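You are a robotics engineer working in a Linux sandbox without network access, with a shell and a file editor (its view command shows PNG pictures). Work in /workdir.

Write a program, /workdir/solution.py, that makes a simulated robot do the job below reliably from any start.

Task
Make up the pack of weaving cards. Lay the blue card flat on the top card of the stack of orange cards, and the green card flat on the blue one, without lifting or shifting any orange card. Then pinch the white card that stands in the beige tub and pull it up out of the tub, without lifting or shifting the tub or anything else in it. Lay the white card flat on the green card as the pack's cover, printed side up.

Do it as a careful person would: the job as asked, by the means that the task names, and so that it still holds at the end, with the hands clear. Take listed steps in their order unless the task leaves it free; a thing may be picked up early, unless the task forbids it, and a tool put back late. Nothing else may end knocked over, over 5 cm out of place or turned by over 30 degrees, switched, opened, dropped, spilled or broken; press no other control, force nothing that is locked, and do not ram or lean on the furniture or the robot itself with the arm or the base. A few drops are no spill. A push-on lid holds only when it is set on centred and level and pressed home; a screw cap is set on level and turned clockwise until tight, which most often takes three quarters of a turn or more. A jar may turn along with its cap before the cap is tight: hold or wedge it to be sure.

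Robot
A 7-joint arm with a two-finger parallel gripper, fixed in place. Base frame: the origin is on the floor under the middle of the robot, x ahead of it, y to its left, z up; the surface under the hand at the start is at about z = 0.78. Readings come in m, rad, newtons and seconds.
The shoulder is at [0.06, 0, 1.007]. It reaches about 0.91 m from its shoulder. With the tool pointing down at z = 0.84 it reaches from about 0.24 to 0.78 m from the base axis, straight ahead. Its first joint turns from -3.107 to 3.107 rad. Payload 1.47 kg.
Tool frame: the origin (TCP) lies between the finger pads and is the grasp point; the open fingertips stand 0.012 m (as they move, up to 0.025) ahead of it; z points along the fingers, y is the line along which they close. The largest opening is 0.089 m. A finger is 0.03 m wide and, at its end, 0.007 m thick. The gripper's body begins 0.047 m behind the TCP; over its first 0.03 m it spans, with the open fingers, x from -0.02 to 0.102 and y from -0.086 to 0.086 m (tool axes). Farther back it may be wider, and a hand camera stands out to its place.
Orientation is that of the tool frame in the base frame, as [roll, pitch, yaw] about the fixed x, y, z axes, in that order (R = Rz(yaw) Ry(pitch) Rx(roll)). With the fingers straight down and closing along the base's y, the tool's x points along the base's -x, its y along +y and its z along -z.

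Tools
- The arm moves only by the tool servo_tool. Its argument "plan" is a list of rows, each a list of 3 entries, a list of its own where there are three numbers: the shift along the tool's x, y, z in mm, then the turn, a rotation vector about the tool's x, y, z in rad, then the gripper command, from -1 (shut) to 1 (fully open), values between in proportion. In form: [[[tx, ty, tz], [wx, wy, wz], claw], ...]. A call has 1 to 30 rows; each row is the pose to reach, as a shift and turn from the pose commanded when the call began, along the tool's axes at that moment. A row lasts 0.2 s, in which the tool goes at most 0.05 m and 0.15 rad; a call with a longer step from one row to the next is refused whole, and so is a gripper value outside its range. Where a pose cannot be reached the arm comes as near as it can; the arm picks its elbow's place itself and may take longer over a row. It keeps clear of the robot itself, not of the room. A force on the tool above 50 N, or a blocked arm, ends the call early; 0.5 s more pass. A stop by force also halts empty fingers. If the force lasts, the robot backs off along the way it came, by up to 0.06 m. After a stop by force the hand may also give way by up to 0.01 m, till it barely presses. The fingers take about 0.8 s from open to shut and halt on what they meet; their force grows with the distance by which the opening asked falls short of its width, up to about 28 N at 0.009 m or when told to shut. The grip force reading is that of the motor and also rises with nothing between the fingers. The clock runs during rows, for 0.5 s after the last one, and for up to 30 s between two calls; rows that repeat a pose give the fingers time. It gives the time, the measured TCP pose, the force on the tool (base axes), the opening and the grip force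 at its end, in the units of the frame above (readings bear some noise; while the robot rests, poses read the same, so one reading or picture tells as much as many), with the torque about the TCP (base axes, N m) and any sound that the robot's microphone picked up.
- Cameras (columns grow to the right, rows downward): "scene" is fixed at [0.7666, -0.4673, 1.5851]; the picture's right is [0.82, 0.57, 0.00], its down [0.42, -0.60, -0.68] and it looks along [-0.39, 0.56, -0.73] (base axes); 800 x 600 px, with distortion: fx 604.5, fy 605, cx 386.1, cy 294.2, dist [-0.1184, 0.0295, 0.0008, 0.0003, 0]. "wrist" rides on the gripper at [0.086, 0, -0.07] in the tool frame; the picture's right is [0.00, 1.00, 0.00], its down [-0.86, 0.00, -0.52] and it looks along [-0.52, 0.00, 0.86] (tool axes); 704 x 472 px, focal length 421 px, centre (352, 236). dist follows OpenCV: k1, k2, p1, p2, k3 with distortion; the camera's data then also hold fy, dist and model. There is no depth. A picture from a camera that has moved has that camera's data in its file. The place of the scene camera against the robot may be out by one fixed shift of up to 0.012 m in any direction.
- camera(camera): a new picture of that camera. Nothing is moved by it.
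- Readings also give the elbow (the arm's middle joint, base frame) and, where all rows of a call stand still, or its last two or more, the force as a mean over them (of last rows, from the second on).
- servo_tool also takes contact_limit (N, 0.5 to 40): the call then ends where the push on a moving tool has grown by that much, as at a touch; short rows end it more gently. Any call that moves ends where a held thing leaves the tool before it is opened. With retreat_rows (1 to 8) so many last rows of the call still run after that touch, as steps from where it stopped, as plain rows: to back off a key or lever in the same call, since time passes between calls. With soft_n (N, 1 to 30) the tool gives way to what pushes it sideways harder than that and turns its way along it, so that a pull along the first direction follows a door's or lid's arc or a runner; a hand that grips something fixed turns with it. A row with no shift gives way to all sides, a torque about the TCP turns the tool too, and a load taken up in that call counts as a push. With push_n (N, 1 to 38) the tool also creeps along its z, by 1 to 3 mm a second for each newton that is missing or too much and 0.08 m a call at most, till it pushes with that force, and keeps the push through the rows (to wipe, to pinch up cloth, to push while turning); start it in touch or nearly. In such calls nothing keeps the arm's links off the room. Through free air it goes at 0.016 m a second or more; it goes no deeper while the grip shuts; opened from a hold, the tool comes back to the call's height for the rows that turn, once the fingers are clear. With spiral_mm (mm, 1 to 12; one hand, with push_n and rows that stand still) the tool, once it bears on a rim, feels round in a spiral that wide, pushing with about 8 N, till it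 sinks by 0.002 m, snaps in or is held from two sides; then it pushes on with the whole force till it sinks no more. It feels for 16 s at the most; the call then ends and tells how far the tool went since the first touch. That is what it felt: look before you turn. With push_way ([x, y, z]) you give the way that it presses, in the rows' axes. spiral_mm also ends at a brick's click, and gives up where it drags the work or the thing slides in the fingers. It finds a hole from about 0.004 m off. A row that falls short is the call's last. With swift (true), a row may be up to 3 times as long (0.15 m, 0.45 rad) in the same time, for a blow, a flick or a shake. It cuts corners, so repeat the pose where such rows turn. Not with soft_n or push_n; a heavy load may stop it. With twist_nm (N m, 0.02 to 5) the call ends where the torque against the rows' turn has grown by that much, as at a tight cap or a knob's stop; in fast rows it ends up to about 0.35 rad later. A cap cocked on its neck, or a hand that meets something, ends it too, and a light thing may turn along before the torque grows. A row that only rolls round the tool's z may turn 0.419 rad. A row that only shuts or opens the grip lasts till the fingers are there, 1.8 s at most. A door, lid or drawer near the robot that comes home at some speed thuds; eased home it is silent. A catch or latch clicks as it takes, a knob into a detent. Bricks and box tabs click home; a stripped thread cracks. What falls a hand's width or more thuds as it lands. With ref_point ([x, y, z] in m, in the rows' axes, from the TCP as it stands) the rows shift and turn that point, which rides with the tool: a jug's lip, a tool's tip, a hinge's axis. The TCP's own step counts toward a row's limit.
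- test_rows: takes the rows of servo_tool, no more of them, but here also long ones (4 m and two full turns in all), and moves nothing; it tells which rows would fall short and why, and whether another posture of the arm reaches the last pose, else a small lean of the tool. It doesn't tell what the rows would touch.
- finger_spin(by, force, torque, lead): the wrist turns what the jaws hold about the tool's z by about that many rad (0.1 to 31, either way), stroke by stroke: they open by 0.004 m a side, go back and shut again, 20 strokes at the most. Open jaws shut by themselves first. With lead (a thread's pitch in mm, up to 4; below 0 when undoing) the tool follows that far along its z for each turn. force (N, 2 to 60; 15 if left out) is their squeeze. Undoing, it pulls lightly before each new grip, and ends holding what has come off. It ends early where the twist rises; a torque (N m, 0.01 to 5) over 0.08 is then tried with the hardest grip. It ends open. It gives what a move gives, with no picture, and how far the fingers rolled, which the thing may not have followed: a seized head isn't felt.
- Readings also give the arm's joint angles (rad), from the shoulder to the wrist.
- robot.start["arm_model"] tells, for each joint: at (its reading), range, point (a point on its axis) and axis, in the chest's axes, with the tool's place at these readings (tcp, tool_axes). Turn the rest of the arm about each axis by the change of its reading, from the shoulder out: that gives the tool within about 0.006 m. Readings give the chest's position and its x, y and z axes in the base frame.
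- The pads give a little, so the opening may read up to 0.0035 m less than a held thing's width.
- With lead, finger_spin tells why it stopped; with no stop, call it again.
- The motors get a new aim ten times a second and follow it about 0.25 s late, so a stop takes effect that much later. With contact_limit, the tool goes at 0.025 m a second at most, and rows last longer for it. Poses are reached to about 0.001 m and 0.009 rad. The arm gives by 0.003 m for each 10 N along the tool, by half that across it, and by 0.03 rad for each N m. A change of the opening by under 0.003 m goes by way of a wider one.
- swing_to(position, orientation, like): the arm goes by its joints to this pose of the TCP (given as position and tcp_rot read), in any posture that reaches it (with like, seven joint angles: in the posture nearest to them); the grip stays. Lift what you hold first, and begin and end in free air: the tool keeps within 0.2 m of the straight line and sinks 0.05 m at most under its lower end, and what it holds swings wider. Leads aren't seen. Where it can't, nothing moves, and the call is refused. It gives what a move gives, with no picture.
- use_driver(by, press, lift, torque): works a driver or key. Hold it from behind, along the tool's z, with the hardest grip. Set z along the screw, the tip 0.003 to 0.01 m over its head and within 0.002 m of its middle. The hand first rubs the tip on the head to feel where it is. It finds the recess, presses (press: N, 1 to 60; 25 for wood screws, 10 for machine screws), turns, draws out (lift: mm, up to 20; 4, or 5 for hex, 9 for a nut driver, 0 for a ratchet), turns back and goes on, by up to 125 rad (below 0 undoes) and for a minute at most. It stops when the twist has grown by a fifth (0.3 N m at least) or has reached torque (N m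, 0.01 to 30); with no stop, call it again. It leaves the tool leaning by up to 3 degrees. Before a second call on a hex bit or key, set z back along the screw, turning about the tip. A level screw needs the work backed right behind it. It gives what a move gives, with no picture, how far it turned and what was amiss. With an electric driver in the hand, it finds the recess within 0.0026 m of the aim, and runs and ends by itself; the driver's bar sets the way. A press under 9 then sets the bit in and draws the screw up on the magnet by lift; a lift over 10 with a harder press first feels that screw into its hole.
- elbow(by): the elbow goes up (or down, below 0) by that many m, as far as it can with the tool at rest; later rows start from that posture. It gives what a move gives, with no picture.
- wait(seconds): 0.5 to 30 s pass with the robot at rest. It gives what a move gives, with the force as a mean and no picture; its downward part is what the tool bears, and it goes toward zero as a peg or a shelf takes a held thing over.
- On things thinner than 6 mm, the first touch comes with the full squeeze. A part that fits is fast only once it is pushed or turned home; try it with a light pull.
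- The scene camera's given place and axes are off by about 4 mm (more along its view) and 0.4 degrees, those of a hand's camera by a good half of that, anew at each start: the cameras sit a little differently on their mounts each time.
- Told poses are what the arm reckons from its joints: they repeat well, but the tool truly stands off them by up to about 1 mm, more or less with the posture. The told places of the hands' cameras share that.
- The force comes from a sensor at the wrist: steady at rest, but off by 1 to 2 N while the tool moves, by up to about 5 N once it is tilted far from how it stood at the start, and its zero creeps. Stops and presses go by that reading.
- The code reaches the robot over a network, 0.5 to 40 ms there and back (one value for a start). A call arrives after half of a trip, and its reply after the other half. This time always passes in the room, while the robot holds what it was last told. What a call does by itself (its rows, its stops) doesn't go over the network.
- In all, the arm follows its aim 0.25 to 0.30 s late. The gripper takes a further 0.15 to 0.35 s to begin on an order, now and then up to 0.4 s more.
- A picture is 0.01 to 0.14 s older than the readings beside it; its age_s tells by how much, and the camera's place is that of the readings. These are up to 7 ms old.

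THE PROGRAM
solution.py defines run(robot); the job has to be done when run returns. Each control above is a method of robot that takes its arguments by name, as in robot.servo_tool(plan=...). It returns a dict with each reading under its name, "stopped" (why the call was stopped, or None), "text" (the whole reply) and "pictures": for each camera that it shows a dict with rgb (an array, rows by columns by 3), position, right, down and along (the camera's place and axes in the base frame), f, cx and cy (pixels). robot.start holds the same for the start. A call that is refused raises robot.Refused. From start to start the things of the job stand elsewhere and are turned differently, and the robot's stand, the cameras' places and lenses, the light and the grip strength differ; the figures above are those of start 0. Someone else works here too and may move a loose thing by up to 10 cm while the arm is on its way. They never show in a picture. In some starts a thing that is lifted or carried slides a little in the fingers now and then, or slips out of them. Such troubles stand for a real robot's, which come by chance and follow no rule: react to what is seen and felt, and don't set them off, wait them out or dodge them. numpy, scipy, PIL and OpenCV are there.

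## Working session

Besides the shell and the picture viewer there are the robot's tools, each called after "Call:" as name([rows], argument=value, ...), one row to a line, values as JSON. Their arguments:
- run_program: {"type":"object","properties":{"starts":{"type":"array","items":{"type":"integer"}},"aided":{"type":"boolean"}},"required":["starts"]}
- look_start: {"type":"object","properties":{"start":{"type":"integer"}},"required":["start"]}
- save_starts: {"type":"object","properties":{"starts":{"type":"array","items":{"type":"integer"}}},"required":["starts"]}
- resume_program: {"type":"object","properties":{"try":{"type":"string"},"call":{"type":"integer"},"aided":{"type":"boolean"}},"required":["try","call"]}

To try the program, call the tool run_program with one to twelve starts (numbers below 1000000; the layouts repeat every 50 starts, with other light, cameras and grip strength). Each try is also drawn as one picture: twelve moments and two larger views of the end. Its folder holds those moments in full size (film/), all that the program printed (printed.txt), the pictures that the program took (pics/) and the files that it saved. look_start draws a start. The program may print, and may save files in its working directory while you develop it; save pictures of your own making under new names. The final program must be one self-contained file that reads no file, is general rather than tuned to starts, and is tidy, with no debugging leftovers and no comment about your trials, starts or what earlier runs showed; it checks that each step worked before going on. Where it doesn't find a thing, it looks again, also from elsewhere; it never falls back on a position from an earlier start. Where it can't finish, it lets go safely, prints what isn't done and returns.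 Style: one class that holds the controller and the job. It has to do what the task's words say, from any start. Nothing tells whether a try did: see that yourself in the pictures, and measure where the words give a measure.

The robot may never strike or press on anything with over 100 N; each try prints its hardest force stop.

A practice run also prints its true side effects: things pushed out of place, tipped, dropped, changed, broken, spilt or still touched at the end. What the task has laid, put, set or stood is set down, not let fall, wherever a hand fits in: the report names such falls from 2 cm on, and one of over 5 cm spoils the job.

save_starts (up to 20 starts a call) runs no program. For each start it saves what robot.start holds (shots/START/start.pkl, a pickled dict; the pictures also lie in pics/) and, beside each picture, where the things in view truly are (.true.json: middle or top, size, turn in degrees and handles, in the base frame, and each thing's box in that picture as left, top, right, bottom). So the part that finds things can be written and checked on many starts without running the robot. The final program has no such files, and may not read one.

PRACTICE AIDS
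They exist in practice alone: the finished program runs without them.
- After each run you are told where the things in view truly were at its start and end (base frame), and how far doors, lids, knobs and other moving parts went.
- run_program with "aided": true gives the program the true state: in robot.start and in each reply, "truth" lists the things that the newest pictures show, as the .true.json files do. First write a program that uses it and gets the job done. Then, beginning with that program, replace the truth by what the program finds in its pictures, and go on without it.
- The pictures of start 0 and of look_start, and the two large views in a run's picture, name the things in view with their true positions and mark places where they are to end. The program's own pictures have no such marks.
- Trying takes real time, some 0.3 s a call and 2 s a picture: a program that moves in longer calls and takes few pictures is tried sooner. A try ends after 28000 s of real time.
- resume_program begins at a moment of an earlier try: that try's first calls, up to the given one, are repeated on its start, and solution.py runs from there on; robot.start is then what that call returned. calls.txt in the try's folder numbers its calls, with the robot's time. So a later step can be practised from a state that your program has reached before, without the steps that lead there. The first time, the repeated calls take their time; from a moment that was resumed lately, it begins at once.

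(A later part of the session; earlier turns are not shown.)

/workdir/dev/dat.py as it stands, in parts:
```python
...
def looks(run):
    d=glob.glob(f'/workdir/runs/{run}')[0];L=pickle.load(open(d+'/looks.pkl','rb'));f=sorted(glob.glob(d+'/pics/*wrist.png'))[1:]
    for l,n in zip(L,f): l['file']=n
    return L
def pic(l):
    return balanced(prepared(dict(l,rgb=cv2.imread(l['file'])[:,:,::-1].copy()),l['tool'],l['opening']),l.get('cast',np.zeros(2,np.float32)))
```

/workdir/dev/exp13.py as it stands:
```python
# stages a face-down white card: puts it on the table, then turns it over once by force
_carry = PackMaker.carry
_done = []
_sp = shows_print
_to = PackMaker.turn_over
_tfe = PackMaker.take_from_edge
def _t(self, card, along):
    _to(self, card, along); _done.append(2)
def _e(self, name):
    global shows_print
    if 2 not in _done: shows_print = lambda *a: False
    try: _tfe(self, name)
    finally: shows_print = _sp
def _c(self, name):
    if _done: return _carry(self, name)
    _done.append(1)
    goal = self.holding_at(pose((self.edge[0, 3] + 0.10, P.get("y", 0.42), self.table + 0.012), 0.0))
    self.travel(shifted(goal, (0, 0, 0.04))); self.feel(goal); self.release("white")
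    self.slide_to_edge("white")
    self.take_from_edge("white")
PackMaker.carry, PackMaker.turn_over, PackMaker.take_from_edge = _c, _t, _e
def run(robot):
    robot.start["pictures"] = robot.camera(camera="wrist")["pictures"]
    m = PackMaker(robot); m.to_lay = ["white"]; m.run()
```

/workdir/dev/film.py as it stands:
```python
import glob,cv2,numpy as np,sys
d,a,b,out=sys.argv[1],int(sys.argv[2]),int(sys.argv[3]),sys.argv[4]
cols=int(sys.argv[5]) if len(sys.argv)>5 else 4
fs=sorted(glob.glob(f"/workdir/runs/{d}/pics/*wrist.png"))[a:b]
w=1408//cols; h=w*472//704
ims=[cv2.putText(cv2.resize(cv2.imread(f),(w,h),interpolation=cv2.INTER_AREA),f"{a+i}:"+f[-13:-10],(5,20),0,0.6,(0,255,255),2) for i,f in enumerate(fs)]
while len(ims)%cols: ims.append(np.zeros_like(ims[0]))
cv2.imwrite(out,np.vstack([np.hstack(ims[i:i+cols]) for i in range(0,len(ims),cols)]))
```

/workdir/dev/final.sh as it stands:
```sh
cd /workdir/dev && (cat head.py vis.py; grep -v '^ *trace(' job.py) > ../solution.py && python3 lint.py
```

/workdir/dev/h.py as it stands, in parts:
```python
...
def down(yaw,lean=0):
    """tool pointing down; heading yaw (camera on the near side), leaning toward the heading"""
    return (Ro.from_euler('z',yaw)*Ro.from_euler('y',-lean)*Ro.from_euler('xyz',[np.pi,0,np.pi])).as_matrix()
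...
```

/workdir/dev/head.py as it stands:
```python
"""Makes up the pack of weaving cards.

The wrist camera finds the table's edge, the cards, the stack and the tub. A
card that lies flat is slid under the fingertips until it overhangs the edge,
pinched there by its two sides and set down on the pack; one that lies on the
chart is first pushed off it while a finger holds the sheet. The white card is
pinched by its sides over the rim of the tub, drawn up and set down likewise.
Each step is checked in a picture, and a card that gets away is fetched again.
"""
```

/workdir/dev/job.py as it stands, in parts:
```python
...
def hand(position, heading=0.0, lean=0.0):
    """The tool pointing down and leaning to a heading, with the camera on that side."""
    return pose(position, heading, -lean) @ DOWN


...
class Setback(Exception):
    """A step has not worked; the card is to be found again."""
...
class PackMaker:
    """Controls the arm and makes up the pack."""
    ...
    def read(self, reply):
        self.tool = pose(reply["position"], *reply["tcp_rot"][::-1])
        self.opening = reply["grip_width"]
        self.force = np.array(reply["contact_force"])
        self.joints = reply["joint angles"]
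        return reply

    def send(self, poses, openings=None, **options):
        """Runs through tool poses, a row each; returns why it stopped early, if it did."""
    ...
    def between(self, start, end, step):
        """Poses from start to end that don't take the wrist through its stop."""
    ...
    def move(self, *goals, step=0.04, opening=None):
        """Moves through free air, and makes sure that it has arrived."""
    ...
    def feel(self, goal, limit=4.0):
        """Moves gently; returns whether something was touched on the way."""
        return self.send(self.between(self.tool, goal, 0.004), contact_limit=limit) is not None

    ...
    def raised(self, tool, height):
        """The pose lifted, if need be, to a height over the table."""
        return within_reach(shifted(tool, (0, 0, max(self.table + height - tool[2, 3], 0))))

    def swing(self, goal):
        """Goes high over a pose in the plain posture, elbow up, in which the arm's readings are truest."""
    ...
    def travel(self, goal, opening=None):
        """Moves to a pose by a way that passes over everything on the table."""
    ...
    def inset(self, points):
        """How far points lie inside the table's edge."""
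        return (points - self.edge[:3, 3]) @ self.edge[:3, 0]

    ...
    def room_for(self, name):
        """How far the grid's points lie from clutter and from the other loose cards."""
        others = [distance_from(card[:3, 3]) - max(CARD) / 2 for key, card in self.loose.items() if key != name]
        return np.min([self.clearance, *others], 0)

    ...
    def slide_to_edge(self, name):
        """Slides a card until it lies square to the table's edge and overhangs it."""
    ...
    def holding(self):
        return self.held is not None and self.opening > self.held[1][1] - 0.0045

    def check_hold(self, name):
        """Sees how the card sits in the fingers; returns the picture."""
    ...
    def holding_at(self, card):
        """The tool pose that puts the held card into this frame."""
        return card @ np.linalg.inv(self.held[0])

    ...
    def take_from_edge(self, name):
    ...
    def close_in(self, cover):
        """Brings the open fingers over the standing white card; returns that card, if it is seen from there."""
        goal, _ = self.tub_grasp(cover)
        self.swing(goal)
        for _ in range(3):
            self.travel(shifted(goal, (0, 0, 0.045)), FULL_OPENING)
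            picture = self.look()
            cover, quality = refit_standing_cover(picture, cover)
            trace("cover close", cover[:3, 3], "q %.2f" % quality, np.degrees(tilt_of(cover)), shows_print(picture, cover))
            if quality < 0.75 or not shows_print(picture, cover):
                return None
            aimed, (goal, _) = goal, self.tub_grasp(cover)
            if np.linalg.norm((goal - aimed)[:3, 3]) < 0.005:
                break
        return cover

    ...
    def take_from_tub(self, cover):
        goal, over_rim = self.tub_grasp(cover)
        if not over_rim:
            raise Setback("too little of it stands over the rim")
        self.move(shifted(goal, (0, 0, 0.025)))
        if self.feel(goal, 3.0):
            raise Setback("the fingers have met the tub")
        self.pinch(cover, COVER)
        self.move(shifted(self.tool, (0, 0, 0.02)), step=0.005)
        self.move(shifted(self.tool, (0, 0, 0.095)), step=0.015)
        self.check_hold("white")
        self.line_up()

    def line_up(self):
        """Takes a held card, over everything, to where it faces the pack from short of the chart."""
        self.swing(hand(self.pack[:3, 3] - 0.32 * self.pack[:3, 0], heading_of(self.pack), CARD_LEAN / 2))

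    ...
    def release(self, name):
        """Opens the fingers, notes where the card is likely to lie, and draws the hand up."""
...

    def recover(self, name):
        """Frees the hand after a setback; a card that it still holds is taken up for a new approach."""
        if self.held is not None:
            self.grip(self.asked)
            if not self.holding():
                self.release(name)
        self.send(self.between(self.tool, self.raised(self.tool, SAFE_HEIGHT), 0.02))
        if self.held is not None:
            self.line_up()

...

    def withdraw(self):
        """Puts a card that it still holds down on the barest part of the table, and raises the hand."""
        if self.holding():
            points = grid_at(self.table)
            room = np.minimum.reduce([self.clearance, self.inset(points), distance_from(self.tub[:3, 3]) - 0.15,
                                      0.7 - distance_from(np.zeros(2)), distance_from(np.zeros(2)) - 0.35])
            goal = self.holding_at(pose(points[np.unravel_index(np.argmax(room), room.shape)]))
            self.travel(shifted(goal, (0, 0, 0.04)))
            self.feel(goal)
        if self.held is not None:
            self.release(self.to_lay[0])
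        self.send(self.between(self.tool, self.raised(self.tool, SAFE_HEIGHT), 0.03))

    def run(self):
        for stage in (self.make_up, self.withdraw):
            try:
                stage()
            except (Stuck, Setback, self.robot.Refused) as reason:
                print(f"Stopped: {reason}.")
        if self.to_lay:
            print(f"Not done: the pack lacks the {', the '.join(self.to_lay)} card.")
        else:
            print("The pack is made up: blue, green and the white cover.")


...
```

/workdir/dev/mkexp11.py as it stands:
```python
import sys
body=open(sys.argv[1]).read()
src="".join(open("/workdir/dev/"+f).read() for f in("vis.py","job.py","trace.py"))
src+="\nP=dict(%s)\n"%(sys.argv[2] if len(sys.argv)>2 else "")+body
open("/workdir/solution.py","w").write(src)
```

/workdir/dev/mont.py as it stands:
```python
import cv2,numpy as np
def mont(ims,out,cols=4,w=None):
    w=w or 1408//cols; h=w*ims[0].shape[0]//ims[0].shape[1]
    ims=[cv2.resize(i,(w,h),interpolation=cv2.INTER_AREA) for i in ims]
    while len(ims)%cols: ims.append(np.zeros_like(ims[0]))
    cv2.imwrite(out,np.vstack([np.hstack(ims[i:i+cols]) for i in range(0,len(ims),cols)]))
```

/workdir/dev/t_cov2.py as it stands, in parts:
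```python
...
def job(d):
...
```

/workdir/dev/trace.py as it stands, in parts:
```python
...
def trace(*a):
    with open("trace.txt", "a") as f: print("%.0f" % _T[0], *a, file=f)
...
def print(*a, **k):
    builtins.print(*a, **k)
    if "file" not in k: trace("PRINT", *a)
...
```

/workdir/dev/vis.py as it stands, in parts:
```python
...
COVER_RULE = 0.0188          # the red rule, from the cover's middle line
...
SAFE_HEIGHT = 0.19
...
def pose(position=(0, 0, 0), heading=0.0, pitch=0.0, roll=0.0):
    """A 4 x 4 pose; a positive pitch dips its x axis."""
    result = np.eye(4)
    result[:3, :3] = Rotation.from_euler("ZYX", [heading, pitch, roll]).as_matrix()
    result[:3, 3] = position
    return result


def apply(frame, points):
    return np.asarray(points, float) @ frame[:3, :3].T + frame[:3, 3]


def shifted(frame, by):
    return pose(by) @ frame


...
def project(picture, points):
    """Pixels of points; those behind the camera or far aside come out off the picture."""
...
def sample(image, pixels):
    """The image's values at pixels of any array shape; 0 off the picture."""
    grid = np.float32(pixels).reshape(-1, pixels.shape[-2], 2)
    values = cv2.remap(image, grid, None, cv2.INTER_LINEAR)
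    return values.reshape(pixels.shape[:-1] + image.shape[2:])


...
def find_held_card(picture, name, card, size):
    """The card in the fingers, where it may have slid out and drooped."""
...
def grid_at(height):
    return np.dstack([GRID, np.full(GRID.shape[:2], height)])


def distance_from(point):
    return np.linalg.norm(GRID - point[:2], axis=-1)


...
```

```bash
cd /workdir; sed -n '8,$p' runs/082_start261/trace.txt | grep -v " tub \| cover \[" | cut -c1-200; n=$(ls runs/082_start261/pics | grep -c wrist.png); echo $n;  python3 dev/film.py 082_start261 8 $n /tmp/f.png 8
```

```text
40 hold [ 0.613 -0.455  0.654] [-0.269 -0.393 -0.097] q 0.94 w 0.0760
44 STOP  thing left the tool; the commanded pose is now the me [0.4091, 0.1633, 1.0477] [-0.8, 1.5, -0.4] [0.468, -0.478, -0.009, 2.32, -0.049, 1.105, 0.199] []
44 hold [  7.139  -0.461 -20.937] [-1.237 23.454 -0.701] q 0.60 w 0.0741
44 PRINT The white card: its place in the fingers is unclear.
74 cover close [ 0.395 -0.084  0.855] q 0.57 51.36288196300346 False
80 white at [0.445 0.036 0.781] inset 225.2 skew -29.7 berth [ 0.26 -0.31] table 0.7800 overlap 0.00 room 54
112 white DRAW OFF [ 0.517 -0.019  0.781] None
129 white at [ 0.539 -0.068  0.781] inset 319.9 skew -5.3 berth [ 0.26 -0.31] table 0.7798 overlap 0.00 room 64
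163 white DRAW OFF [ 0.517 -0.166  0.781] None
179 white at [ 0.488 -0.208  0.781] inset 269.3 skew -1.3 berth [ 0.26 -0.31] table 0.7798 overlap 0.00 room 37
199 white at [ 0.399 -0.245  0.781] inset 180.3 skew -1.6 berth [ 0.26 -0.31] table 0.7798 overlap 0.00 room 98
218 white at [ 0.311 -0.288  0.781] inset 92.8 skew -1.6 berth [ 0.26 -0.31] table 0.7798 overlap 0.00 room 62
235 white at [ 0.261 -0.308  0.781] inset 40.0 skew -0.8 berth [ 0.26 -0.31] table 0.7798 overlap 0.00 room 44
249 white at [ 0.256 -0.309  0.781] inset 35.1 skew -0.4 berth [ 0.26 -0.31] table 0.7798 overlap 0.00 room 43
253 REFUSED
259 before pinch [-0.343 -0.225  0.   ] q 1.00 False
266 pinch 0.0760 of 0.0764 [-1.6  0.  -3.9]
278 turned [-0.249 -0.828  0.387] [-1.6  0.3 -3.6] [0.176, -1.14, -2.265, 2.466, 0.571, 0.906, 0.504]
287 PRINT The white card: it lay face down and had to be turned over.
314 white at [ 0.256 -0.309  0.781] inset 35.6 skew -0.0 berth [ 0.26 -0.31] table 0.7798 overlap 0.00 room 42
328 white at [ 0.254 -0.31   0.781] inset 33.8 skew -0.1 berth [ 0.26 -0.31] table 0.7798 overlap 0.00 room 41
332 REFUSED
337 before pinch [ 0.021 -0.12   0.   ] q 1.00 True
341 pinch 0.0760 of 0.0764 [ 0.2  0.5 -0.9]
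349 hold [ 0.373 -0.182 -4.079] [-0.294  6.344  0.089] q 0.98 w 0.0760
354 hold [ 0.151 -0.048  0.048] [ 0.139 -0.112 -0.129] q 0.98 w 0.0760
354 dip 5.0 lacking -0.5
356 hold [0.088 0.048 0.151] [-0.133  0.266  0.034] q 0.98 w 0.0760
356 dip 5.0 lacking -0.0
357 down [-0.798  1.233  0.217] [-0.3  0.8 -0.7] [-2.33, -0.637, 2.639, 1.957, -0.944, -0.072, 1.342]
367 on pack top orange None
367 laid white [(array([-0.803,  0.994,  0.   ]), 0, 1.0)]
371 PRINT The pack is made up: blue, green and the white cover.
47
```

View /tmp/f.png

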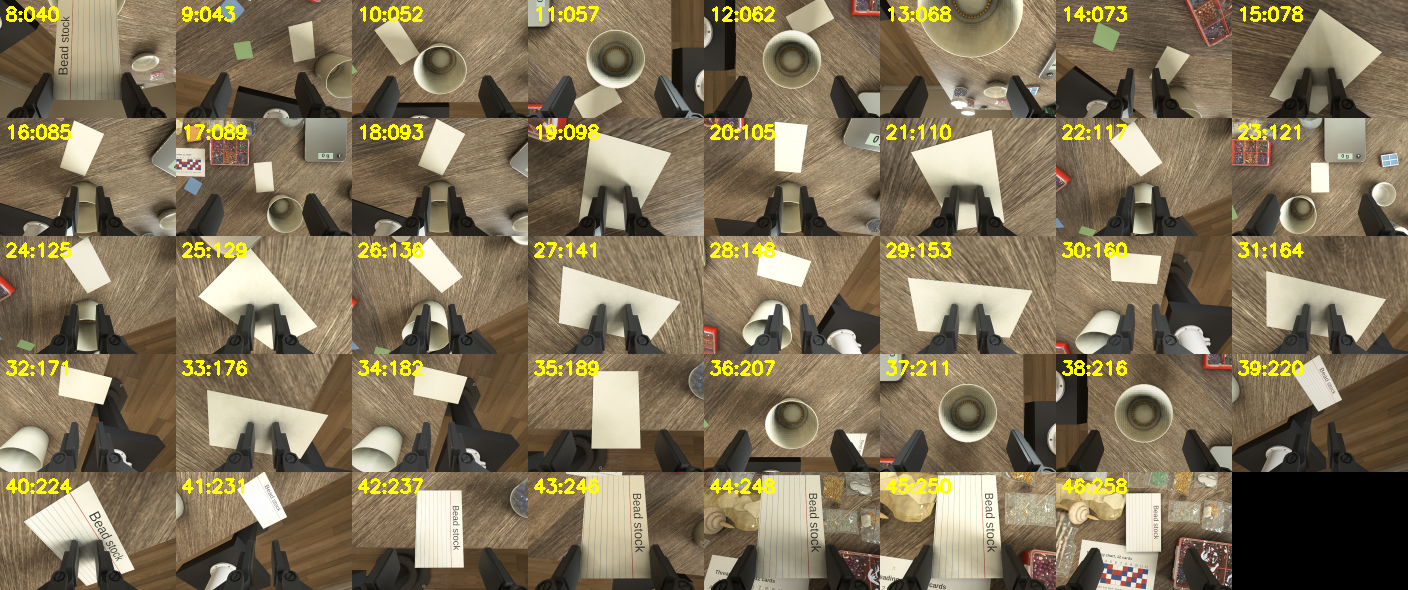

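```bash
cd /workdir; python3 dev/mkexp11.py dev/exp13.py "y=0.33"
```

```text
(no output)
```

Call:
resume_program(try="079_start149", call=2)

```text
start 149: the program ran to its end; ended at 334 s after 202 calls; force stops 0; side effects: none; picture: runs/083_start149/film.png
truly, at the start (base frame, m): blue card blank middle [0.318, 0.518, 0.78], turned -45.0 degrees; weaving card middle [0.699, 0.271, 0.789], turned -83.0 degrees; green card blank middle [0.285, 0.086, 0.78], turned 175.0 degrees; pasteboard stock card middle [0.343, -0.018, 0.845], turned -95.0 degrees; waste tub middle [0.341, -0.044, 0.828], turned 175.0 degrees; threading chart middle [0.583, 0.32, 0.78], its own corners [[0.527, 0.41, 0.78], [0.521, 0.234, 0.78], [0.639, 0.23, 0.78], [0.645, 0.406, 0.78]], 100% lying open
truly, at the end (base frame, m): blue card blank middle [0.318, 0.518, 0.78], turned -45.0 degrees; green card blank middle [0.285, 0.086, 0.78], turned 175.0 degrees; pasteboard stock card middle [0.699, 0.272, 0.79], turned 7.0 degrees; waste tub middle [0.341, -0.044, 0.828], turned 175.0 degrees; threading chart middle [0.583, 0.32, 0.78], its own corners [[0.527, 0.41, 0.78], [0.521, 0.234, 0.78], [0.639, 0.23, 0.78], [0.645, 0.406, 0.78]], 100% lying open; bead box lid middle [0.621, 0.123, 0.805], turned to -0.0 degrees (shut 0.0, open 170.0); clear seed bead bag middle [0.732, 0.182, 0.783], turned -90.0 degrees; drop spindle middle [0.72, 0.479, 0.796], turned -13.0 degrees; old shell piece bag middle [0.736, 0.373, 0.786], turned -90.0 degrees; red bead box middle [0.621, 0.12, 0.792], turned -91.0 degrees; green bead bag middle [0.805, 0.279, 0.786], turned -90.0 degrees; amber bead bag middle [0.808, 0.226, 0.786], turned -90.0 degrees; gold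 bugle bead bag middle [0.73, 0.116, 0.783], turned -90.0 degrees; lace bobbin bag middle [0.629, 0.467, 0.789], turned -90.0 degrees; shell disc bag middle [0.821, 0.144, 0.784], turned -90.0 degrees; bag of spare bags middle [0.809, 0.409, 0.782], turned -90.0 degrees
truly, parts that move: bead scale tare button slides from 0 (shut) to 2 (open) mm: -0 at the start, -0 to -0 on the way, -0 at the end; bead box lid turns from 0 (shut) to 170 (open) degrees: -0 at the start, -0 to -0 on the way, -0 at the end
The white card: it lay face down and had to be turned over.
The white card: it lay face down and had to be turned over.
The pack is made up: blue, green and the white cover.
```

```bash
cd /workdir; r=$(ls -t runs | head -1); echo $r; sed -n '8,$p' runs/$r/trace.txt | grep -v " tub \| cover \[" | cut -c1-200; python3 dev/mkexp11.py dev/exp13.py "y=0.52"
```

```text
083_start149
40 pinch 0.0760 of 0.0764 [ 0.1 -0.1 -0.2]
44 hold [0.277 0.395 0.805] [ 1.72 -0.98  0.07] q 1.00 w 0.0760
46 hold [0.065 0.039 0.032] [-0.229  0.19  -0.123] q 0.96 w 0.0760
48 STOP in row 6: the held thing left the tool; the commanded  [0.2672, 0.3296, 0.97] [0.1, -0.5, -0.5] [0.51, -0.552, 0.761, 2.595, -0.461, 0.775, 1.532] []
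55 STOP in row 11: the force on the tool changed by as much as [0.2672, 0.3298, 0.8051] [-0.2, -0.4, 0.6] [0.506, 0.086, 0.782, 2.606, -1.332, 0.789, 2.402] []
74 white DRAW OFF [0.385 0.275 0.781] None
102 white DRAW OFF [0.381 0.323 0.781] None
119 white at [0.336 0.356 0.781] inset 115.4 skew -2.0 berth [0.26 0.39] table 0.7800 overlap 0.00 room 29
136 white at [0.264 0.386 0.781] inset 43.3 skew -0.6 berth [0.26 0.39] table 0.7800 overlap 0.00 room 58
150 white at [0.255 0.386 0.781] inset 34.3 skew -0.3 berth [0.26 0.39] table 0.7800 overlap 0.00 room 58
158 before pinch [-0.339 -0.278  0.   ] q 1.00 False
165 pinch 0.0760 of 0.0764 [ 0.1 -0.1 -0.2]
176 turned [ 0.418 -0.381 -0.509] [ 0.2 -0.2  0.5] [1.407, 0.869, 0.454, 2.152, -1.489, 1.93, -0.133]
186 PRINT The white card: it lay face down and had to be turned over.
188 REFUSED
199 cover close [ 0.341 -0.008  0.819] q 0.50 60.1280535776143 False
220 cover close [ 0.348 -0.05   0.842] q 0.62 42.735422785525195 False
227 white at [0.255 0.385 0.781] inset 35.2 skew -1.0 berth [0.26 0.39] table 0.7800 overlap 0.00 room 57
237 before pinch [0.205 0.106 0.   ] q 1.00 False
243 pinch 0.0760 of 0.0764 [-0.1  0.2  0. ]
255 turned [-0.632  0.015  0.491] [0.1 0.4 0.1] [1.401, 0.866, 0.464, 2.162, -1.497, 1.936, -0.136]
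264 PRINT The white card: it lay face down and had to be turned over.
293 cover close [ 0.345 -0.031  0.84 ] q 0.57 53.54771726903968 False
301 white at [0.256 0.385 0.781] inset 35.5 skew -0.4 berth [0.26 0.39] table 0.7800 overlap 0.00 room 56
310 before pinch [0.103 0.154 0.   ] q 1.00 True
314 pinch 0.0760 of 0.0764 [ 0.1  0.  -0.4]
317 hold [ 0.357 -0.241  0.637] [ 0.176 -0.11   0.165] q 1.00 w 0.0760
322 hold [ 0.052  0.088 -0.093] [-0.47   0.006  0.01 ] q 0.94 w 0.0760
322 dip 3.0 lacking -0.2
323 hold [ 0.01  -0.022  0.078] [ 0.133  0.062 -0.004] q 1.00 w 0.0760
323 dip 3.0 lacking -0.2
325 down [-0.018  1.019  0.381] [-0.2  0.2 -0.5] [0.354, 0.585, 0.021, 1.894, -1.192, 0.162, 1.388]
330 on pack top orange None
330 laid white [(array([0.229, 0.509, 0.   ]), 0, 1.0)]
334 PRINT The pack is made up: blue, green and the white cover.
```

Call:
resume_program(try="079_start143", call=2)

```text
start 143: the program ran to its end; ended at 311 s after 190 calls; force stops 0; side effects: none; picture: runs/084_start143/film.png
truly, at the start (base frame, m): blue card blank middle [0.372, 0.253, 0.78], turned 67.0 degrees; weaving card middle [0.799, 0.271, 0.789], turned -83.0 degrees; green card blank middle [0.467, 0.224, 0.78], turned -6.0 degrees; pasteboard stock card middle [0.595, -0.009, 0.845], turned -163.0 degrees; waste tub middle [0.57, -0.017, 0.828], turned 107.0 degrees; threading chart middle [0.683, 0.32, 0.78], its own corners [[0.627, 0.41, 0.78], [0.621, 0.235, 0.78], [0.739, 0.23, 0.78], [0.745, 0.406, 0.78]], 100% lying open; lace bobbin bag middle [0.729, 0.467, 0.789], turned -90.0 degrees; bead box lid middle [0.721, 0.123, 0.805], turned to -0.0 degrees (shut 0.0, open 170.0)
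truly, at the end (base frame, m): blue card blank middle [0.372, 0.253, 0.78], turned 67.0 degrees; green card blank middle [0.467, 0.224, 0.78], turned -6.0 degrees; pasteboard stock card middle [0.799, 0.27, 0.79], turned 7.0 degrees; waste tub middle [0.57, -0.017, 0.828], turned 107.0 degrees; threading chart middle [0.683, 0.32, 0.78], its own corners [[0.627, 0.41, 0.78], [0.621, 0.235, 0.78], [0.739, 0.23, 0.78], [0.745, 0.406, 0.78]], 100% lying open; bead box lid middle [0.721, 0.123, 0.805], turned to -0.0 degrees (shut 0.0, open 170.0); clear seed bead bag middle [0.832, 0.182, 0.783], turned -90.0 degrees; drop spindle middle [0.82, 0.479, 0.796], turned -13.0 degrees; old shell piece bag middle [0.836, 0.373, 0.786], turned -90.0 degrees; red bead box middle [0.721, 0.12, 0.792], turned -91.0 degrees; green bead bag middle [0.905, 0.279, 0.786], turned -90.0 degrees; amber bead bag middle [0.907, 0.226, 0.786], turned -90.0 degrees; gold bugle bead bag middle [0.83, 0.116, 0.783], turned -90.0 degrees; lace bobbin bag middle [0.729, 0.467, 0.789], turned -90.0 degrees; shell disc bag middle [0.921, 0.144, 0.784], turned -90.0 degrees; bag of spare bags middle [0.909, 0.409, 0.782], turned -90.0 degrees
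truly, parts that move: bead box lid turns from 0 (shut) to 170 (open) degrees: -0 at the start, -0 to -0 on the way, -0 at the end; bead scale tare button slides from 0 (shut) to 2 (open) mm: -0 at the start, -0 to -0 on the way, -0 at the end
The white card: it lay face down and had to be turned over.
The white card: it lay face down and had to be turned over.
The pack is made up: blue, green and the white cover.
```

```bash
cd /workdir; r=$(ls -t runs | head -1); echo $r; sed -n '8,$p' runs/$r/trace.txt | grep -v " tub \| cover \[" | cut -c1-200
```

```text
084_start143
41 hold [0.184 0.273 0.069] [ 0.674 -0.27   0.195] q 0.97 w 0.0760
45 hold [-0.046 -0.075  0.01 ] [0.337 0.009 0.003] q 0.97 w 0.0760
60 white at [0.422 0.519 0.781] inset 100.5 skew 0.4 berth [0.36 0.52] table 0.7800 overlap 0.00 room 166
76 white at [0.361 0.521 0.781] inset 39.8 skew -0.2 berth [0.36 0.52] table 0.7798 overlap 0.00 room 198
90 white at [0.355 0.521 0.781] inset 33.6 skew -0.2 berth [0.36 0.52] table 0.7798 overlap 0.00 room 199
98 before pinch [ 0.015 -0.682  0.   ] q 1.00 False
104 pinch 0.0772 of 0.0764 [-0.3  0.7  0.4]
116 turned [ 0.085 -0.475 -0.008] [-0.2  0.5  0.5] [1.848, 1.016, -0.321, 1.724, -1.354, 1.37, -0.461]
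126 PRINT The white card: it lay face down and had to be turned over.
158 cover close [ 0.574 -0.015  0.845] q 0.50 43.74484530181859 False
166 white at [0.355 0.524 0.781] inset 34.8 skew -4.1 berth [0.36 0.52] table 0.7798 overlap 0.00 room 202
180 white at [0.353 0.524 0.781] inset 32.4 skew -3.6 berth [0.36 0.52] table 0.7798 overlap 0.00 room 203
194 white at [0.353 0.524 0.781] inset 32.9 skew -3.2 berth [0.36 0.52] table 0.7798 overlap 0.00 room 202
208 white at [0.353 0.523 0.781] inset 32.0 skew -2.8 berth [0.36 0.52] table 0.7798 overlap 0.00 room 202
217 before pinch [ 0.554 -0.213  0.   ] q 1.00 False
224 pinch 0.0760 of 0.0764 [-0.5  0.7  0.4]
236 turned [0.035 0.066 0.692] [-0.5  0.7  0. ] [1.873, 1.0, -0.342, 1.772, -1.398, 1.339, -0.421]
245 PRINT The white card: it lay face down and had to be turned over.
273 cover close [ 0.566 -0.024  0.839] q 0.56 55.158037662897954 False
278 white at [0.353 0.524 0.781] inset 33.3 skew -2.4 berth [0.36 0.52] table 0.7798 overlap 0.00 room 202
287 before pinch [ 0.625 -0.394  0.   ] q 1.00 True
291 pinch 0.0760 of 0.0764 [-0.1  0.5  0.2]
294 hold [0.316 0.23  0.537] [ 0.1    0.055 -0.032] q 1.00 w 0.0760
300 hold [ 0.     0.055 -0.081] [-0.313 -0.036  0.007] q 0.94 w 0.0760
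300 dip 3.0 lacking -0.4
302 hold [ 0.05  -0.033  0.07 ] [ 0.181  0.086 -0.03 ] q 1.00 w 0.0760
302 dip 3.0 lacking -0.4
303 down [ 0.348 -0.534 -0.441] [-0.2  0.7 -0.1] [0.401, 0.817, -0.061, 1.557, -0.569, 0.199, 0.792]
308 on pack top orange None
308 laid white [(array([ 0.73 , -0.544,  0.   ]), 0, 1.0)]
311 PRINT The pack is made up: blue, green and the white cover.
```

```bash
cd /workdir; cp dev/job.py dev/job_084.py; cp dev/vis.py dev/vis_084.py; sh dev/final.sh; cp solution.py dev/clean_084.py; grep -H "cover close" runs/0[3-8]*/trace.txt | awk '{for(i=1;i<=NF;i++) if($i=="q") print $(i+1), $NF}' | sort | uniq -c; grep -H "cover close" runs/0[3-8]*/trace.txt | grep False | awk '{for(i=1;i<=NF;i++) if($i=="q" && $(i+1)>0.66) print}'; sed -n '/^def edge_on/,/^def find_held_card/p' dev/vis.py
```

```text
1359 lines
      2 0.50 False
      1 0.56 False
      2 0.57 False
      1 0.62 False
      1 0.63 False
      2 0.72 True
      1 0.74 True
      1 0.76 True
      1 0.78 True
      1 0.79 True
      1 0.82 True
      1 0.83 False
      1 0.87 True
      1 0.88 True
      2 0.89 True
      4 0.92 True
      1 0.94 True
      4 0.95 True
     15 0.97 True
     53 1.00 True
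runs/041_start66/trace.txt:174 cover close [0.362 0.107 0.856] q 0.83 57.07199083794563 False
def edge_on(picture, card):
    """Whether a card is seen too nearly edge-on for its place to be trusted."""
    sight = card[:3, 3] - picture["position"]
    return abs(sight @ card[:3, 2]) < 0.25 * np.linalg.norm(sight)


def find_standing_cover(picture, tub):
    """The white card leaning on the rim of the tub; its x axis runs down to its foot."""
    chord = np.sqrt((TUB_RADIUS - 0.0045) ** 2 - (COVER[1] / 2) ** 2)
    guesses = [pose(tub[:3, 3] - chord * unit(heading), heading, pitch)
               @ pose(((TUB_HEIGHT - 0.01) / np.sin(pitch) - COVER[0] / 2, 0, 0))
               for heading in np.radians(np.arange(0, 360, 5)) for pitch in np.radians([48, 54, 60, 66])]
    outline = rectangle(COVER, 0.003)
    return best_along(picture, best_fit(picture, guesses, outline, ANY, 5), outline, ANY)


def refit_standing_cover(picture, cover):
    """The standing white card in a close picture of its face: first its sides, then its top edge."""
    outline, freedom = rectangle(COVER, 0.003), (0.01, 0.01, 0.01, 0.05, 0.1, 0.05)
    guesses = [cover @ pose((along - COVER[0] / 2, aside, out), 0, pitch) @ pose((COVER[0] / 2, 0, 0))
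               for along in np.arange(-0.012, 0.013, 0.004) for aside in (-0.005, 0, 0.005)
               for out in (-0.008, 0, 0.008) for pitch in np.radians([-6, 0, 6])]
    return best_along(picture, best_fit(picture, guesses, outline, freedom, 10), outline, freedom)


def find_held_card(picture, name, card, size):
```

```bash
cd /workdir; grep -n -B6 -A6 "q 0.83 57" runs/041_start66/trace.txt | cut -c1-160; python3 - <<'E'
import sys; sys.path.insert(0,'dev')
from dat import *
L=looks('041_start66'); sel=[l for l in L if 160<l['t']<190][:6]
mont([cv2.putText(cv2.imread(l['file']),'%.0f'%l['t'],(10,40),0,1.4,(0,0,255),3) for l in sel],'/tmp/f.png',6)
E
```

```text
27-157 dip 11.5 lacking -0.4
28-159 down [-0.075  0.02  -0.065] [-0.9  0.3  0.1] [0.044, 0.833, 0.452, 1.504, -0.871, 0.534, 0.862]
29-164 on pack top blue None
30-164 laid green [(array([-0.771, -0.228,  0.   ]), 0, 1.0)]
31-168 tub [0.65, 0.02, 0.0, 0.03, 0.0]
32-168 cover [0.36  0.119 0.852] [-74.826  58.811] q 0.88 True
33:174 cover close [0.362 0.107 0.856] q 0.83 57.07199083794563 False
34-174 PRINT The white card: it is not to be seen in the tub.
35-180 tub [0.65, 0.02, 0.0, 0.02, 0.01]
36-180 cover [0.359 0.119 0.852] [-74.794  58.854] q 0.89 True
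37-186 cover close [0.354 0.121 0.845] q 1.00 59.9096295233076 True
38-188 cover close [0.354 0.121 0.845] q 1.00 59.90954979241983 True
39-192 pinch 0.0760 of 0.0764 [-0.8  0.8  0.4]
```

View /tmp/f.png

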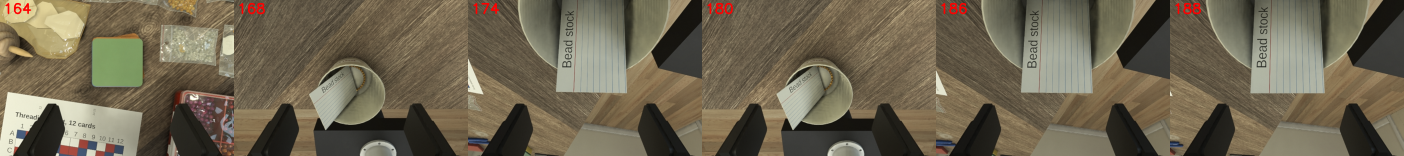

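```bash
cd /workdir; python3 - <<'E'
p='dev/job.py'
s=open(p).read()
def rep(a,b):
    global s
    assert s.count(a)==1,a
    s=s.replace(a,b)
rep('''            if quality < 0.75 or not shows_print(picture, cover):
                return None
''','''            fallen_back = "white" in self.loose and quality > 0.92    # then either side may be up
            if quality < 0.75 or not (fallen_back or shows_print(picture, cover)):
                return None
''')
rep('''        self.check_hold("white")
        self.line_up()
''','''        picture = self.check_hold("white")
        printed = shows_print(picture, self.tool @ self.held[0])
        trace("printed", printed)
        self.line_up()
        if not printed:
            self.put_aside("white")
            raise Setback("it has come out of the tub blank side up")
''')
old=s[s.index("    def withdraw(self):"):s.index("    def run(self):")]
rep(old,'''    def withdraw(self):
        """Puts aside a card that it still holds, and raises the hand."""
        if self.holding():
            self.put_aside(self.to_lay[0])
        elif self.held is not None:
            self.release(self.to_lay[0])
        self.send(self.between(self.tool, self.raised(self.tool, SAFE_HEIGHT), 0.03))

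''')
rep('''    def recover(self, name):''','''    def put_aside(self, name):
        """Sets the held card down on the barest part of the table."""
        points = grid_at(self.table)
        room = np.minimum.reduce([self.room_for(name), self.inset(points), distance_from(self.tub[:3, 3]) - 0.15,
                                  0.7 - distance_from(np.zeros(2)), distance_from(np.zeros(2)) - 0.35])
        goal = self.holding_at(pose(points[np.unravel_index(np.argmax(room), room.shape)]))
        self.travel(shifted(goal, (0, 0, 0.04)))
        self.feel(goal)
        self.release(name)

    def recover(self, name):''')
open(p,'w').write(s)
E
cat > dev/t_pr2.py <<'E'
# the print test on the white card just drawn from the tub, in logged runs
import sys; sys.path.insert(0,'/workdir/dev')
from dat import *
def red(picture,cover):
    along, across = np.meshgrid(np.linspace(-0.05, 0.02, 30), np.arange(-0.033, 0.033, 0.00025), indexing="ij")
    profile = sample(picture["colour"], project(picture, apply(cover, np.stack([along, across, 0 * along], -1))))
    r = np.log(profile[..., 0].mean(0) + 4) - np.log(profile[..., 1].mean(0) + 4)
    r -= ndimage.median_filter(r, 25)
    return r[np.abs(np.abs(across[0]) - COVER_RULE) < 0.003].max()
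out=[]
for f in sorted(glob.glob('/workdir/runs/0[4-7]*/looks.pkl')):
    run=f.split('/')[-2]
    try: L=looks(run)
    except Exception: continue
    for l in L:
        if l['held'] is not None and l['held'][1][0]>0.1 and 'file' in l:
            p=pic(l); c,q=find_held_card(p,'white',l['tool']@l['held'][0],l['held'][1])
            if q>0.65: out.append((round(float(red(p,c)),3),run))
            break
print(len(out),sorted(out)[:8],np.median([o[0] for o in out]))
E
python3 dev/t_pr2.py
cat > dev/exp14.py <<'E'
# stages a white card standing in the tub blank side up
_carry, _tub, _sp = PackMaker.carry, PackMaker.take_from_tub, shows_print
_done = []
def _k(self, cover):
    self.cover0 = cover; _tub(self, cover)
def _c(self, name):
    global shows_print
    if _done: return _carry(self, name)
    _done.append(1)
    self.put_aside("white"); self.slide_to_edge("white")
    shows_print = lambda *a: False
    try: self.take_from_edge("white")
    except Setback as s: trace("STAGE", s)
    self.recover("white"); self.slide_to_edge("white")
    shows_print = lambda *a: True
    try: self.take_from_edge("white"); self.check_hold("white")
    finally: shows_print = _sp
    goal = self.holding_at(self.cover0)
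    self.swing(shifted(goal, (0, 0, 0.125))); self.move(shifted(goal, (0, 0, 0.125)), shifted(goal, (0, 0, 0.03)), step=0.015)
    self.feel(shifted(goal, (0, 0, 0.008)), 2); self.release("white")
    raise Setback("staged in the tub")
PackMaker.carry, PackMaker.take_from_tub = _c, _k
def run(robot):
    robot.start["pictures"] = robot.camera(camera="wrist")["pictures"]
    m = PackMaker(robot); m.to_lay = ["white"]; m.run()
E
python3 dev/mkexp11.py dev/exp14.py
```

```text
45 [(0.275, '050_start100'), (0.282, '050_start89'), (0.283, '066_start184'), (0.284, '046_start70'), (0.293, '074_start95'), (0.302, '050_start106'), (0.302, '074_start217'), (0.324, '050_start87')] 0.381
```

Call:
resume_program(try="079_start143", call=2)

```text
start 143: the program ran to its end; ended at 393 s after 237 calls; force stops 0; side effects: none; picture: runs/085_start143/film.png
truly, at the start (base frame, m): blue card blank middle [0.372, 0.253, 0.78], turned 67.0 degrees; weaving card middle [0.799, 0.271, 0.789], turned -83.0 degrees; green card blank middle [0.467, 0.224, 0.78], turned -6.0 degrees; pasteboard stock card middle [0.595, -0.009, 0.845], turned -163.0 degrees; waste tub middle [0.57, -0.017, 0.828], turned 107.0 degrees; threading chart middle [0.683, 0.32, 0.78], its own corners [[0.627, 0.41, 0.78], [0.621, 0.235, 0.78], [0.739, 0.23, 0.78], [0.745, 0.406, 0.78]], 100% lying open; lace bobbin bag middle [0.729, 0.467, 0.789], turned -90.0 degrees; bead box lid middle [0.721, 0.123, 0.805], turned to -0.0 degrees (shut 0.0, open 170.0)
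truly, at the end (base frame, m): blue card blank middle [0.372, 0.253, 0.78], turned 67.0 degrees; green card blank middle [0.467, 0.224, 0.78], turned -6.0 degrees; pasteboard stock card middle [0.799, 0.271, 0.79], turned 7.0 degrees; waste tub middle [0.57, -0.017, 0.828], turned 107.0 degrees; threading chart middle [0.683, 0.32, 0.78], its own corners [[0.627, 0.41, 0.78], [0.621, 0.235, 0.78], [0.739, 0.23, 0.78], [0.745, 0.406, 0.78]], 100% lying open; bead box lid middle [0.721, 0.123, 0.805], turned to -0.0 degrees (shut 0.0, open 170.0); clear seed bead bag middle [0.832, 0.182, 0.783], turned -90.0 degrees; drop spindle middle [0.82, 0.479, 0.796], turned -13.0 degrees; old shell piece bag middle [0.836, 0.373, 0.786], turned -90.0 degrees; red bead box middle [0.721, 0.12, 0.792], turned -91.0 degrees; green bead bag middle [0.905, 0.279, 0.786], turned -90.0 degrees; amber bead bag middle [0.907, 0.226, 0.786], turned -90.0 degrees; gold bugle bead bag middle [0.83, 0.116, 0.783], turned -90.0 degrees; lace bobbin bag middle [0.729, 0.467, 0.789], turned -90.0 degrees; shell disc bag middle [0.921, 0.144, 0.784], turned -90.0 degrees; bag of spare bags middle [0.909, 0.409, 0.782], turned -90.0 degrees
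truly, parts that move: bead box lid turns from 0 (shut) to 170 (open) degrees: -0 at the start, -0 to -0 on the way, -0 at the end; bead scale tare button slides from 0 (shut) to 2 (open) mm: -0 at the start, -0 to -0 on the way, -0 at the end
The white card: staged in the tub.
The white card: it has come out of the tub blank side up.
The white card: it lay face down and had to be turned over.
The pack is made up: blue, green and the white cover.
```

```bash
cd /workdir; r=$(ls -t runs | head -1); echo $r; sed -n '8,$p' runs/$r/trace.txt | grep -v " tub \[\| hold " | cut -c1-130
```

```text
085_start143
44 printed True
56 STOP in row 10: the force on the tool changed by as much as [0.4072, -0.2801, 0.8031] [-0.2, 0.0, 0.7] [0.176, 0.234, -0.993, 2
63 white at [ 0.46  -0.278  0.781] inset 138.6 skew -0.2 berth [ 0.36 -0.32] table 0.7800 overlap 0.00 room 76
82 white at [ 0.369 -0.315  0.781] inset 46.8 skew 1.2 berth [ 0.36 -0.32] table 0.7799 overlap 0.00 room 76
96 white at [ 0.357 -0.315  0.781] inset 35.0 skew 0.6 berth [ 0.36 -0.32] table 0.7799 overlap 0.00 room 76
104 before pinch [-0.49  -0.289  0.   ] q 1.00 False
111 pinch 0.0760 of 0.0764 [-0.3  0.6  0.6]
123 turned [ 0.117 -0.67  -0.108] [-0.1  0.5  0.9] [-0.953, 0.836, -0.586, 2.436, 1.782, 1.993, 0.047]
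132 STAGE it lay face down and had to be turned over
139 white at [ 0.358 -0.315  0.781] inset 35.7 skew 0.6 berth [ 0.36 -0.32] table 0.7799 overlap 0.00 room 77
153 white at [ 0.355 -0.315  0.781] inset 33.2 skew 0.6 berth [ 0.36 -0.32] table 0.7799 overlap 0.00 room 76
160 before pinch [-0.509  0.016  0.   ] q 1.00 True
165 pinch 0.0760 of 0.0764 [-0.3  0.8  0.2]
183 PRINT The white card: staged in the tub.
190 cover [ 0.581 -0.013  0.84 ] [-160.722   49.022] q 1.00 False edge on False [-0.29, -0.34, 0.257, 2.503, 0.232, 0.433, -0.208]
200 cover close [ 0.581 -0.014  0.839] q 1.00 48.754024555007156 False
204 pinch 0.0760 of 0.0764 [-0.5  0.2  2. ]
208 printed False
219 STOP in row 10: the force on the tool changed by as much as [0.3955, -0.2805, 0.8027] [-0.2, 0.7, 0.7] [0.058, 0.182, -0.901, 
222 PRINT The white card: it has come out of the tub blank side up.
228 cover [ 0.576 -0.02   0.842] [-15.101  50.092] q 0.64 False edge on False [-0.337, -0.344, 0.304, 2.501, 0.274, 0.438, -0.241]
235 cover close [ 0.581 -0.019  0.858] q 0.67 47.41966141400897 False
240 cover [ 0.567 -0.038  0.839] [75.632 53.137] q 0.54 False edge on False [0.344, 0.206, -0.084, 1.754, -0.52, 1.365, 1.988]
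249 cover [ 0.562 -0.035  0.847] [69.152 56.829] q 0.64 False edge on False [-0.422, 0.234, 0.101, 1.714, 0.499, 1.407, -2.03]
255 cover close [ 0.57  -0.028  0.838] q 0.56 58.462175768546714 False
260 white at [ 0.461 -0.279  0.781] inset 138.9 skew 0.2 berth [ 0.36 -0.32] table 0.7799 overlap 0.00 room 74
280 white at [ 0.366 -0.315  0.781] inset 44.4 skew 0.4 berth [ 0.36 -0.32] table 0.7799 overlap 0.00 room 76
294 white at [ 0.356 -0.316  0.781] inset 34.5 skew 0.5 berth [ 0.36 -0.32] table 0.7799 overlap 0.00 room 76
302 before pinch [-0.626  0.544  0.   ] q 1.00 False
309 pinch 0.0760 of 0.0764 [-0.2  0.8  0.2]
321 turned [-0.017  0.108 -0.308] [-0.2  0.5  1.2] [-0.962, 0.834, -0.581, 2.431, 1.773, 1.99, 0.052]
330 PRINT The white card: it lay face down and had to be turned over.
337 cover [ 0.562 -0.034  0.848] [68.818 54.034] q 0.57 False edge on False [-0.274, -0.342, 0.241, 2.508, 0.234, 0.429, -0.215]
344 cover [ 0.567 -0.037  0.841] [86.824 53.646] q 0.57 False edge on False [0.351, 0.211, -0.093, 1.749, -0.517, 1.368, 1.983]
352 cover [ 0.562 -0.034  0.845] [69.814 53.858] q 0.54 False edge on False [-0.424, 0.234, 0.103, 1.712, 0.494, 1.405, -2.033]
358 white at [ 0.357 -0.314  0.781] inset 35.2 skew 0.0 berth [ 0.36 -0.32] table 0.7799 overlap 0.00 room 78
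365 before pinch [-0.512 -0.19   0.   ] q 1.00 True
370 pinch 0.0760 of 0.0764 [-1.   1.1  1.3]
382 dip 3.0 lacking -0.6
383 dip 3.0 lacking -0.5
385 down [-0.113 -0.21  -0.924] [-0.1  0.7  0.4] [0.099, 0.86, 0.326, 1.494, -1.054, 0.353, 1.045]
390 on pack top orange None
390 laid white [(array([0.117, 0.241, 0.   ]), 0, 1.0)]
393 PRINT The pack is made up: blue, green and the white cover.
```

```bash
cd /workdir; cat > dev/head.py <<'E'
"""Makes up the pack of weaving cards.

The wrist camera finds the table's edge, the cards, the stack and the tub. A
card that lies flat is slid under the fingertips until it overhangs the edge,
pinched there by its two sides and set down on the pack; one that lies on the
chart is first pushed off it while a finger holds the sheet. The white card is
pinched by its sides over the rim of the tub, drawn up and set down likewise.
Each step is checked in a picture, and a card that gets away is fetched again;
the white one is turned over at the edge if it has fallen face down.
"""
E
sh dev/final.sh; cp solution.py dev/clean_086.py; cp dev/job.py dev/job_086.py; cp dev/vis.py dev/vis_086.py; grep -c "trace" solution.py; awk 'length>120' solution.py; diff dev/clean_078.py solution.py; n=$(ls runs/085_start143/pics | grep -c wrist.png); python3 dev/film.py 085_start143 $((n-32)) $n /tmp/f.png 8
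```

```text
1370 lines
0
8c8,9
< Each step is checked in a picture, and a card that gets away is fetched again.
---
> Each step is checked in a picture, and a card that gets away is fetched again;
> the white one is turned over at the edge if it has fallen face down.
39a41
> ROLL_HEIGHT = 0.075          # the open fingers clear the table as they roll
65c67
< ATTEMPTS = 6
---
> ATTEMPTS = 8
1107a1110,1127
>     def turn_over(self, card, along):
>         """Turns the overhanging white card over and sets it back, with the hand level beyond the edge."""
>         level = pinch_pose(card, along - 0.003, np.pi / 2, COVER[1])
>         over, aloft = shifted(level, (0, 0, 0.025)), shifted(level, 0.035 * self.edge[:3, 0] + (0, 0, ROLL_HEIGHT))
>         self.move(shifted(level, (0, 0, ROLL_HEIGHT)), over)
>         if self.feel(level):
>             raise Setback("the fingers have met the table")
>         self.pinch(card, COVER)
>         self.move(over, aloft, step=0.01)
>         rolls = [pose(heading=angle) for angle in np.linspace(0, np.copysign(np.pi, -self.joints[6]), 24)]
>         if self.send([aloft @ roll for roll in rolls]) or not self.holding():
>             raise Setback("it has not come round in the fingers")
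>         self.move(over @ rolls[-1], step=0.01)
>         self.feel(level @ rolls[-1], 2.5)
>         self.release("white")
>         self.move(aloft @ rolls[-1])
>         self.send([aloft @ roll for roll in rolls[::-1]])
> 
1112,1113c1132,1133
<         beside = apply(card, [(0, s * (opening / 2 + 0.008), 0) for s in (1, -1)])
<         goal = pinch_pose(card, -self.inset(beside).max() - EDGE_GAP, CARD_LEAN, size[1], 0.004)
---
>         along = -self.inset(apply(card, [(0, s * (opening / 2 + 0.008), 0) for s in (1, -1)])).max() - EDGE_GAP
>         goal = pinch_pose(card, along, CARD_LEAN, size[1], 0.004)
1117c1137,1138
<         seen, quality = fit_card(self.look(), name, self.loose[name], LYING)
---
>         picture = self.look()
>         seen, quality = fit_card(picture, name, self.loose[name], LYING)
1120a1142,1144
>         if name == "white" and not shows_print(picture, seen):
>             self.turn_over(card, along)
>             raise Setback("it lay face down and had to be turned over")
1147c1171,1172
<             if quality < 0.75 or not shows_print(picture, cover):
---
>             fallen_back = "white" in self.loose and quality > 0.92    # then either side may be up
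>             if quality < 0.75 or not (fallen_back or shows_print(picture, cover)):
1174c1199,1200
<         self.check_hold("white")
---
>         picture = self.check_hold("white")
>         printed = shows_print(picture, self.tool @ self.held[0])
1175a1202,1204
>         if not printed:
>             self.put_aside("white")
>             raise Setback("it has come out of the tub blank side up")
1232a1262,1271
>     def put_aside(self, name):
>         """Sets the held card down on the barest part of the table."""
>         points = grid_at(self.table)
>         room = np.minimum.reduce([self.room_for(name), self.inset(points), distance_from(self.tub[:3, 3]) - 0.15,
>                                   0.7 - distance_from(np.zeros(2)), distance_from(np.zeros(2)) - 0.35])
>         goal = self.holding_at(pose(points[np.unravel_index(np.argmax(room), room.shape)]))
>         self.travel(shifted(goal, (0, 0, 0.04)))
>         self.feel(goal)
>         self.release(name)
> 
1310c1349
<         """Puts a card that it still holds down on the barest part of the table, and raises the hand."""
---
>         """Puts aside a card that it still holds, and raises the hand."""
1312,1318c1351,1352
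<             points = grid_at(self.table)
<             room = np.minimum.reduce([self.clearance, self.inset(points), distance_from(self.tub[:3, 3]) - 0.15,
<                                       0.7 - distance_from(np.zeros(2)), distance_from(np.zeros(2)) - 0.35])
<             goal = self.holding_at(pose(points[np.unravel_index(np.argmax(room), room.shape)]))
<             self.travel(shifted(goal, (0, 0, 0.04)))
<             self.feel(goal)
<         if self.held is not None:
---
>             self.put_aside(self.to_lay[0])
>         elif self.held is not None:
```

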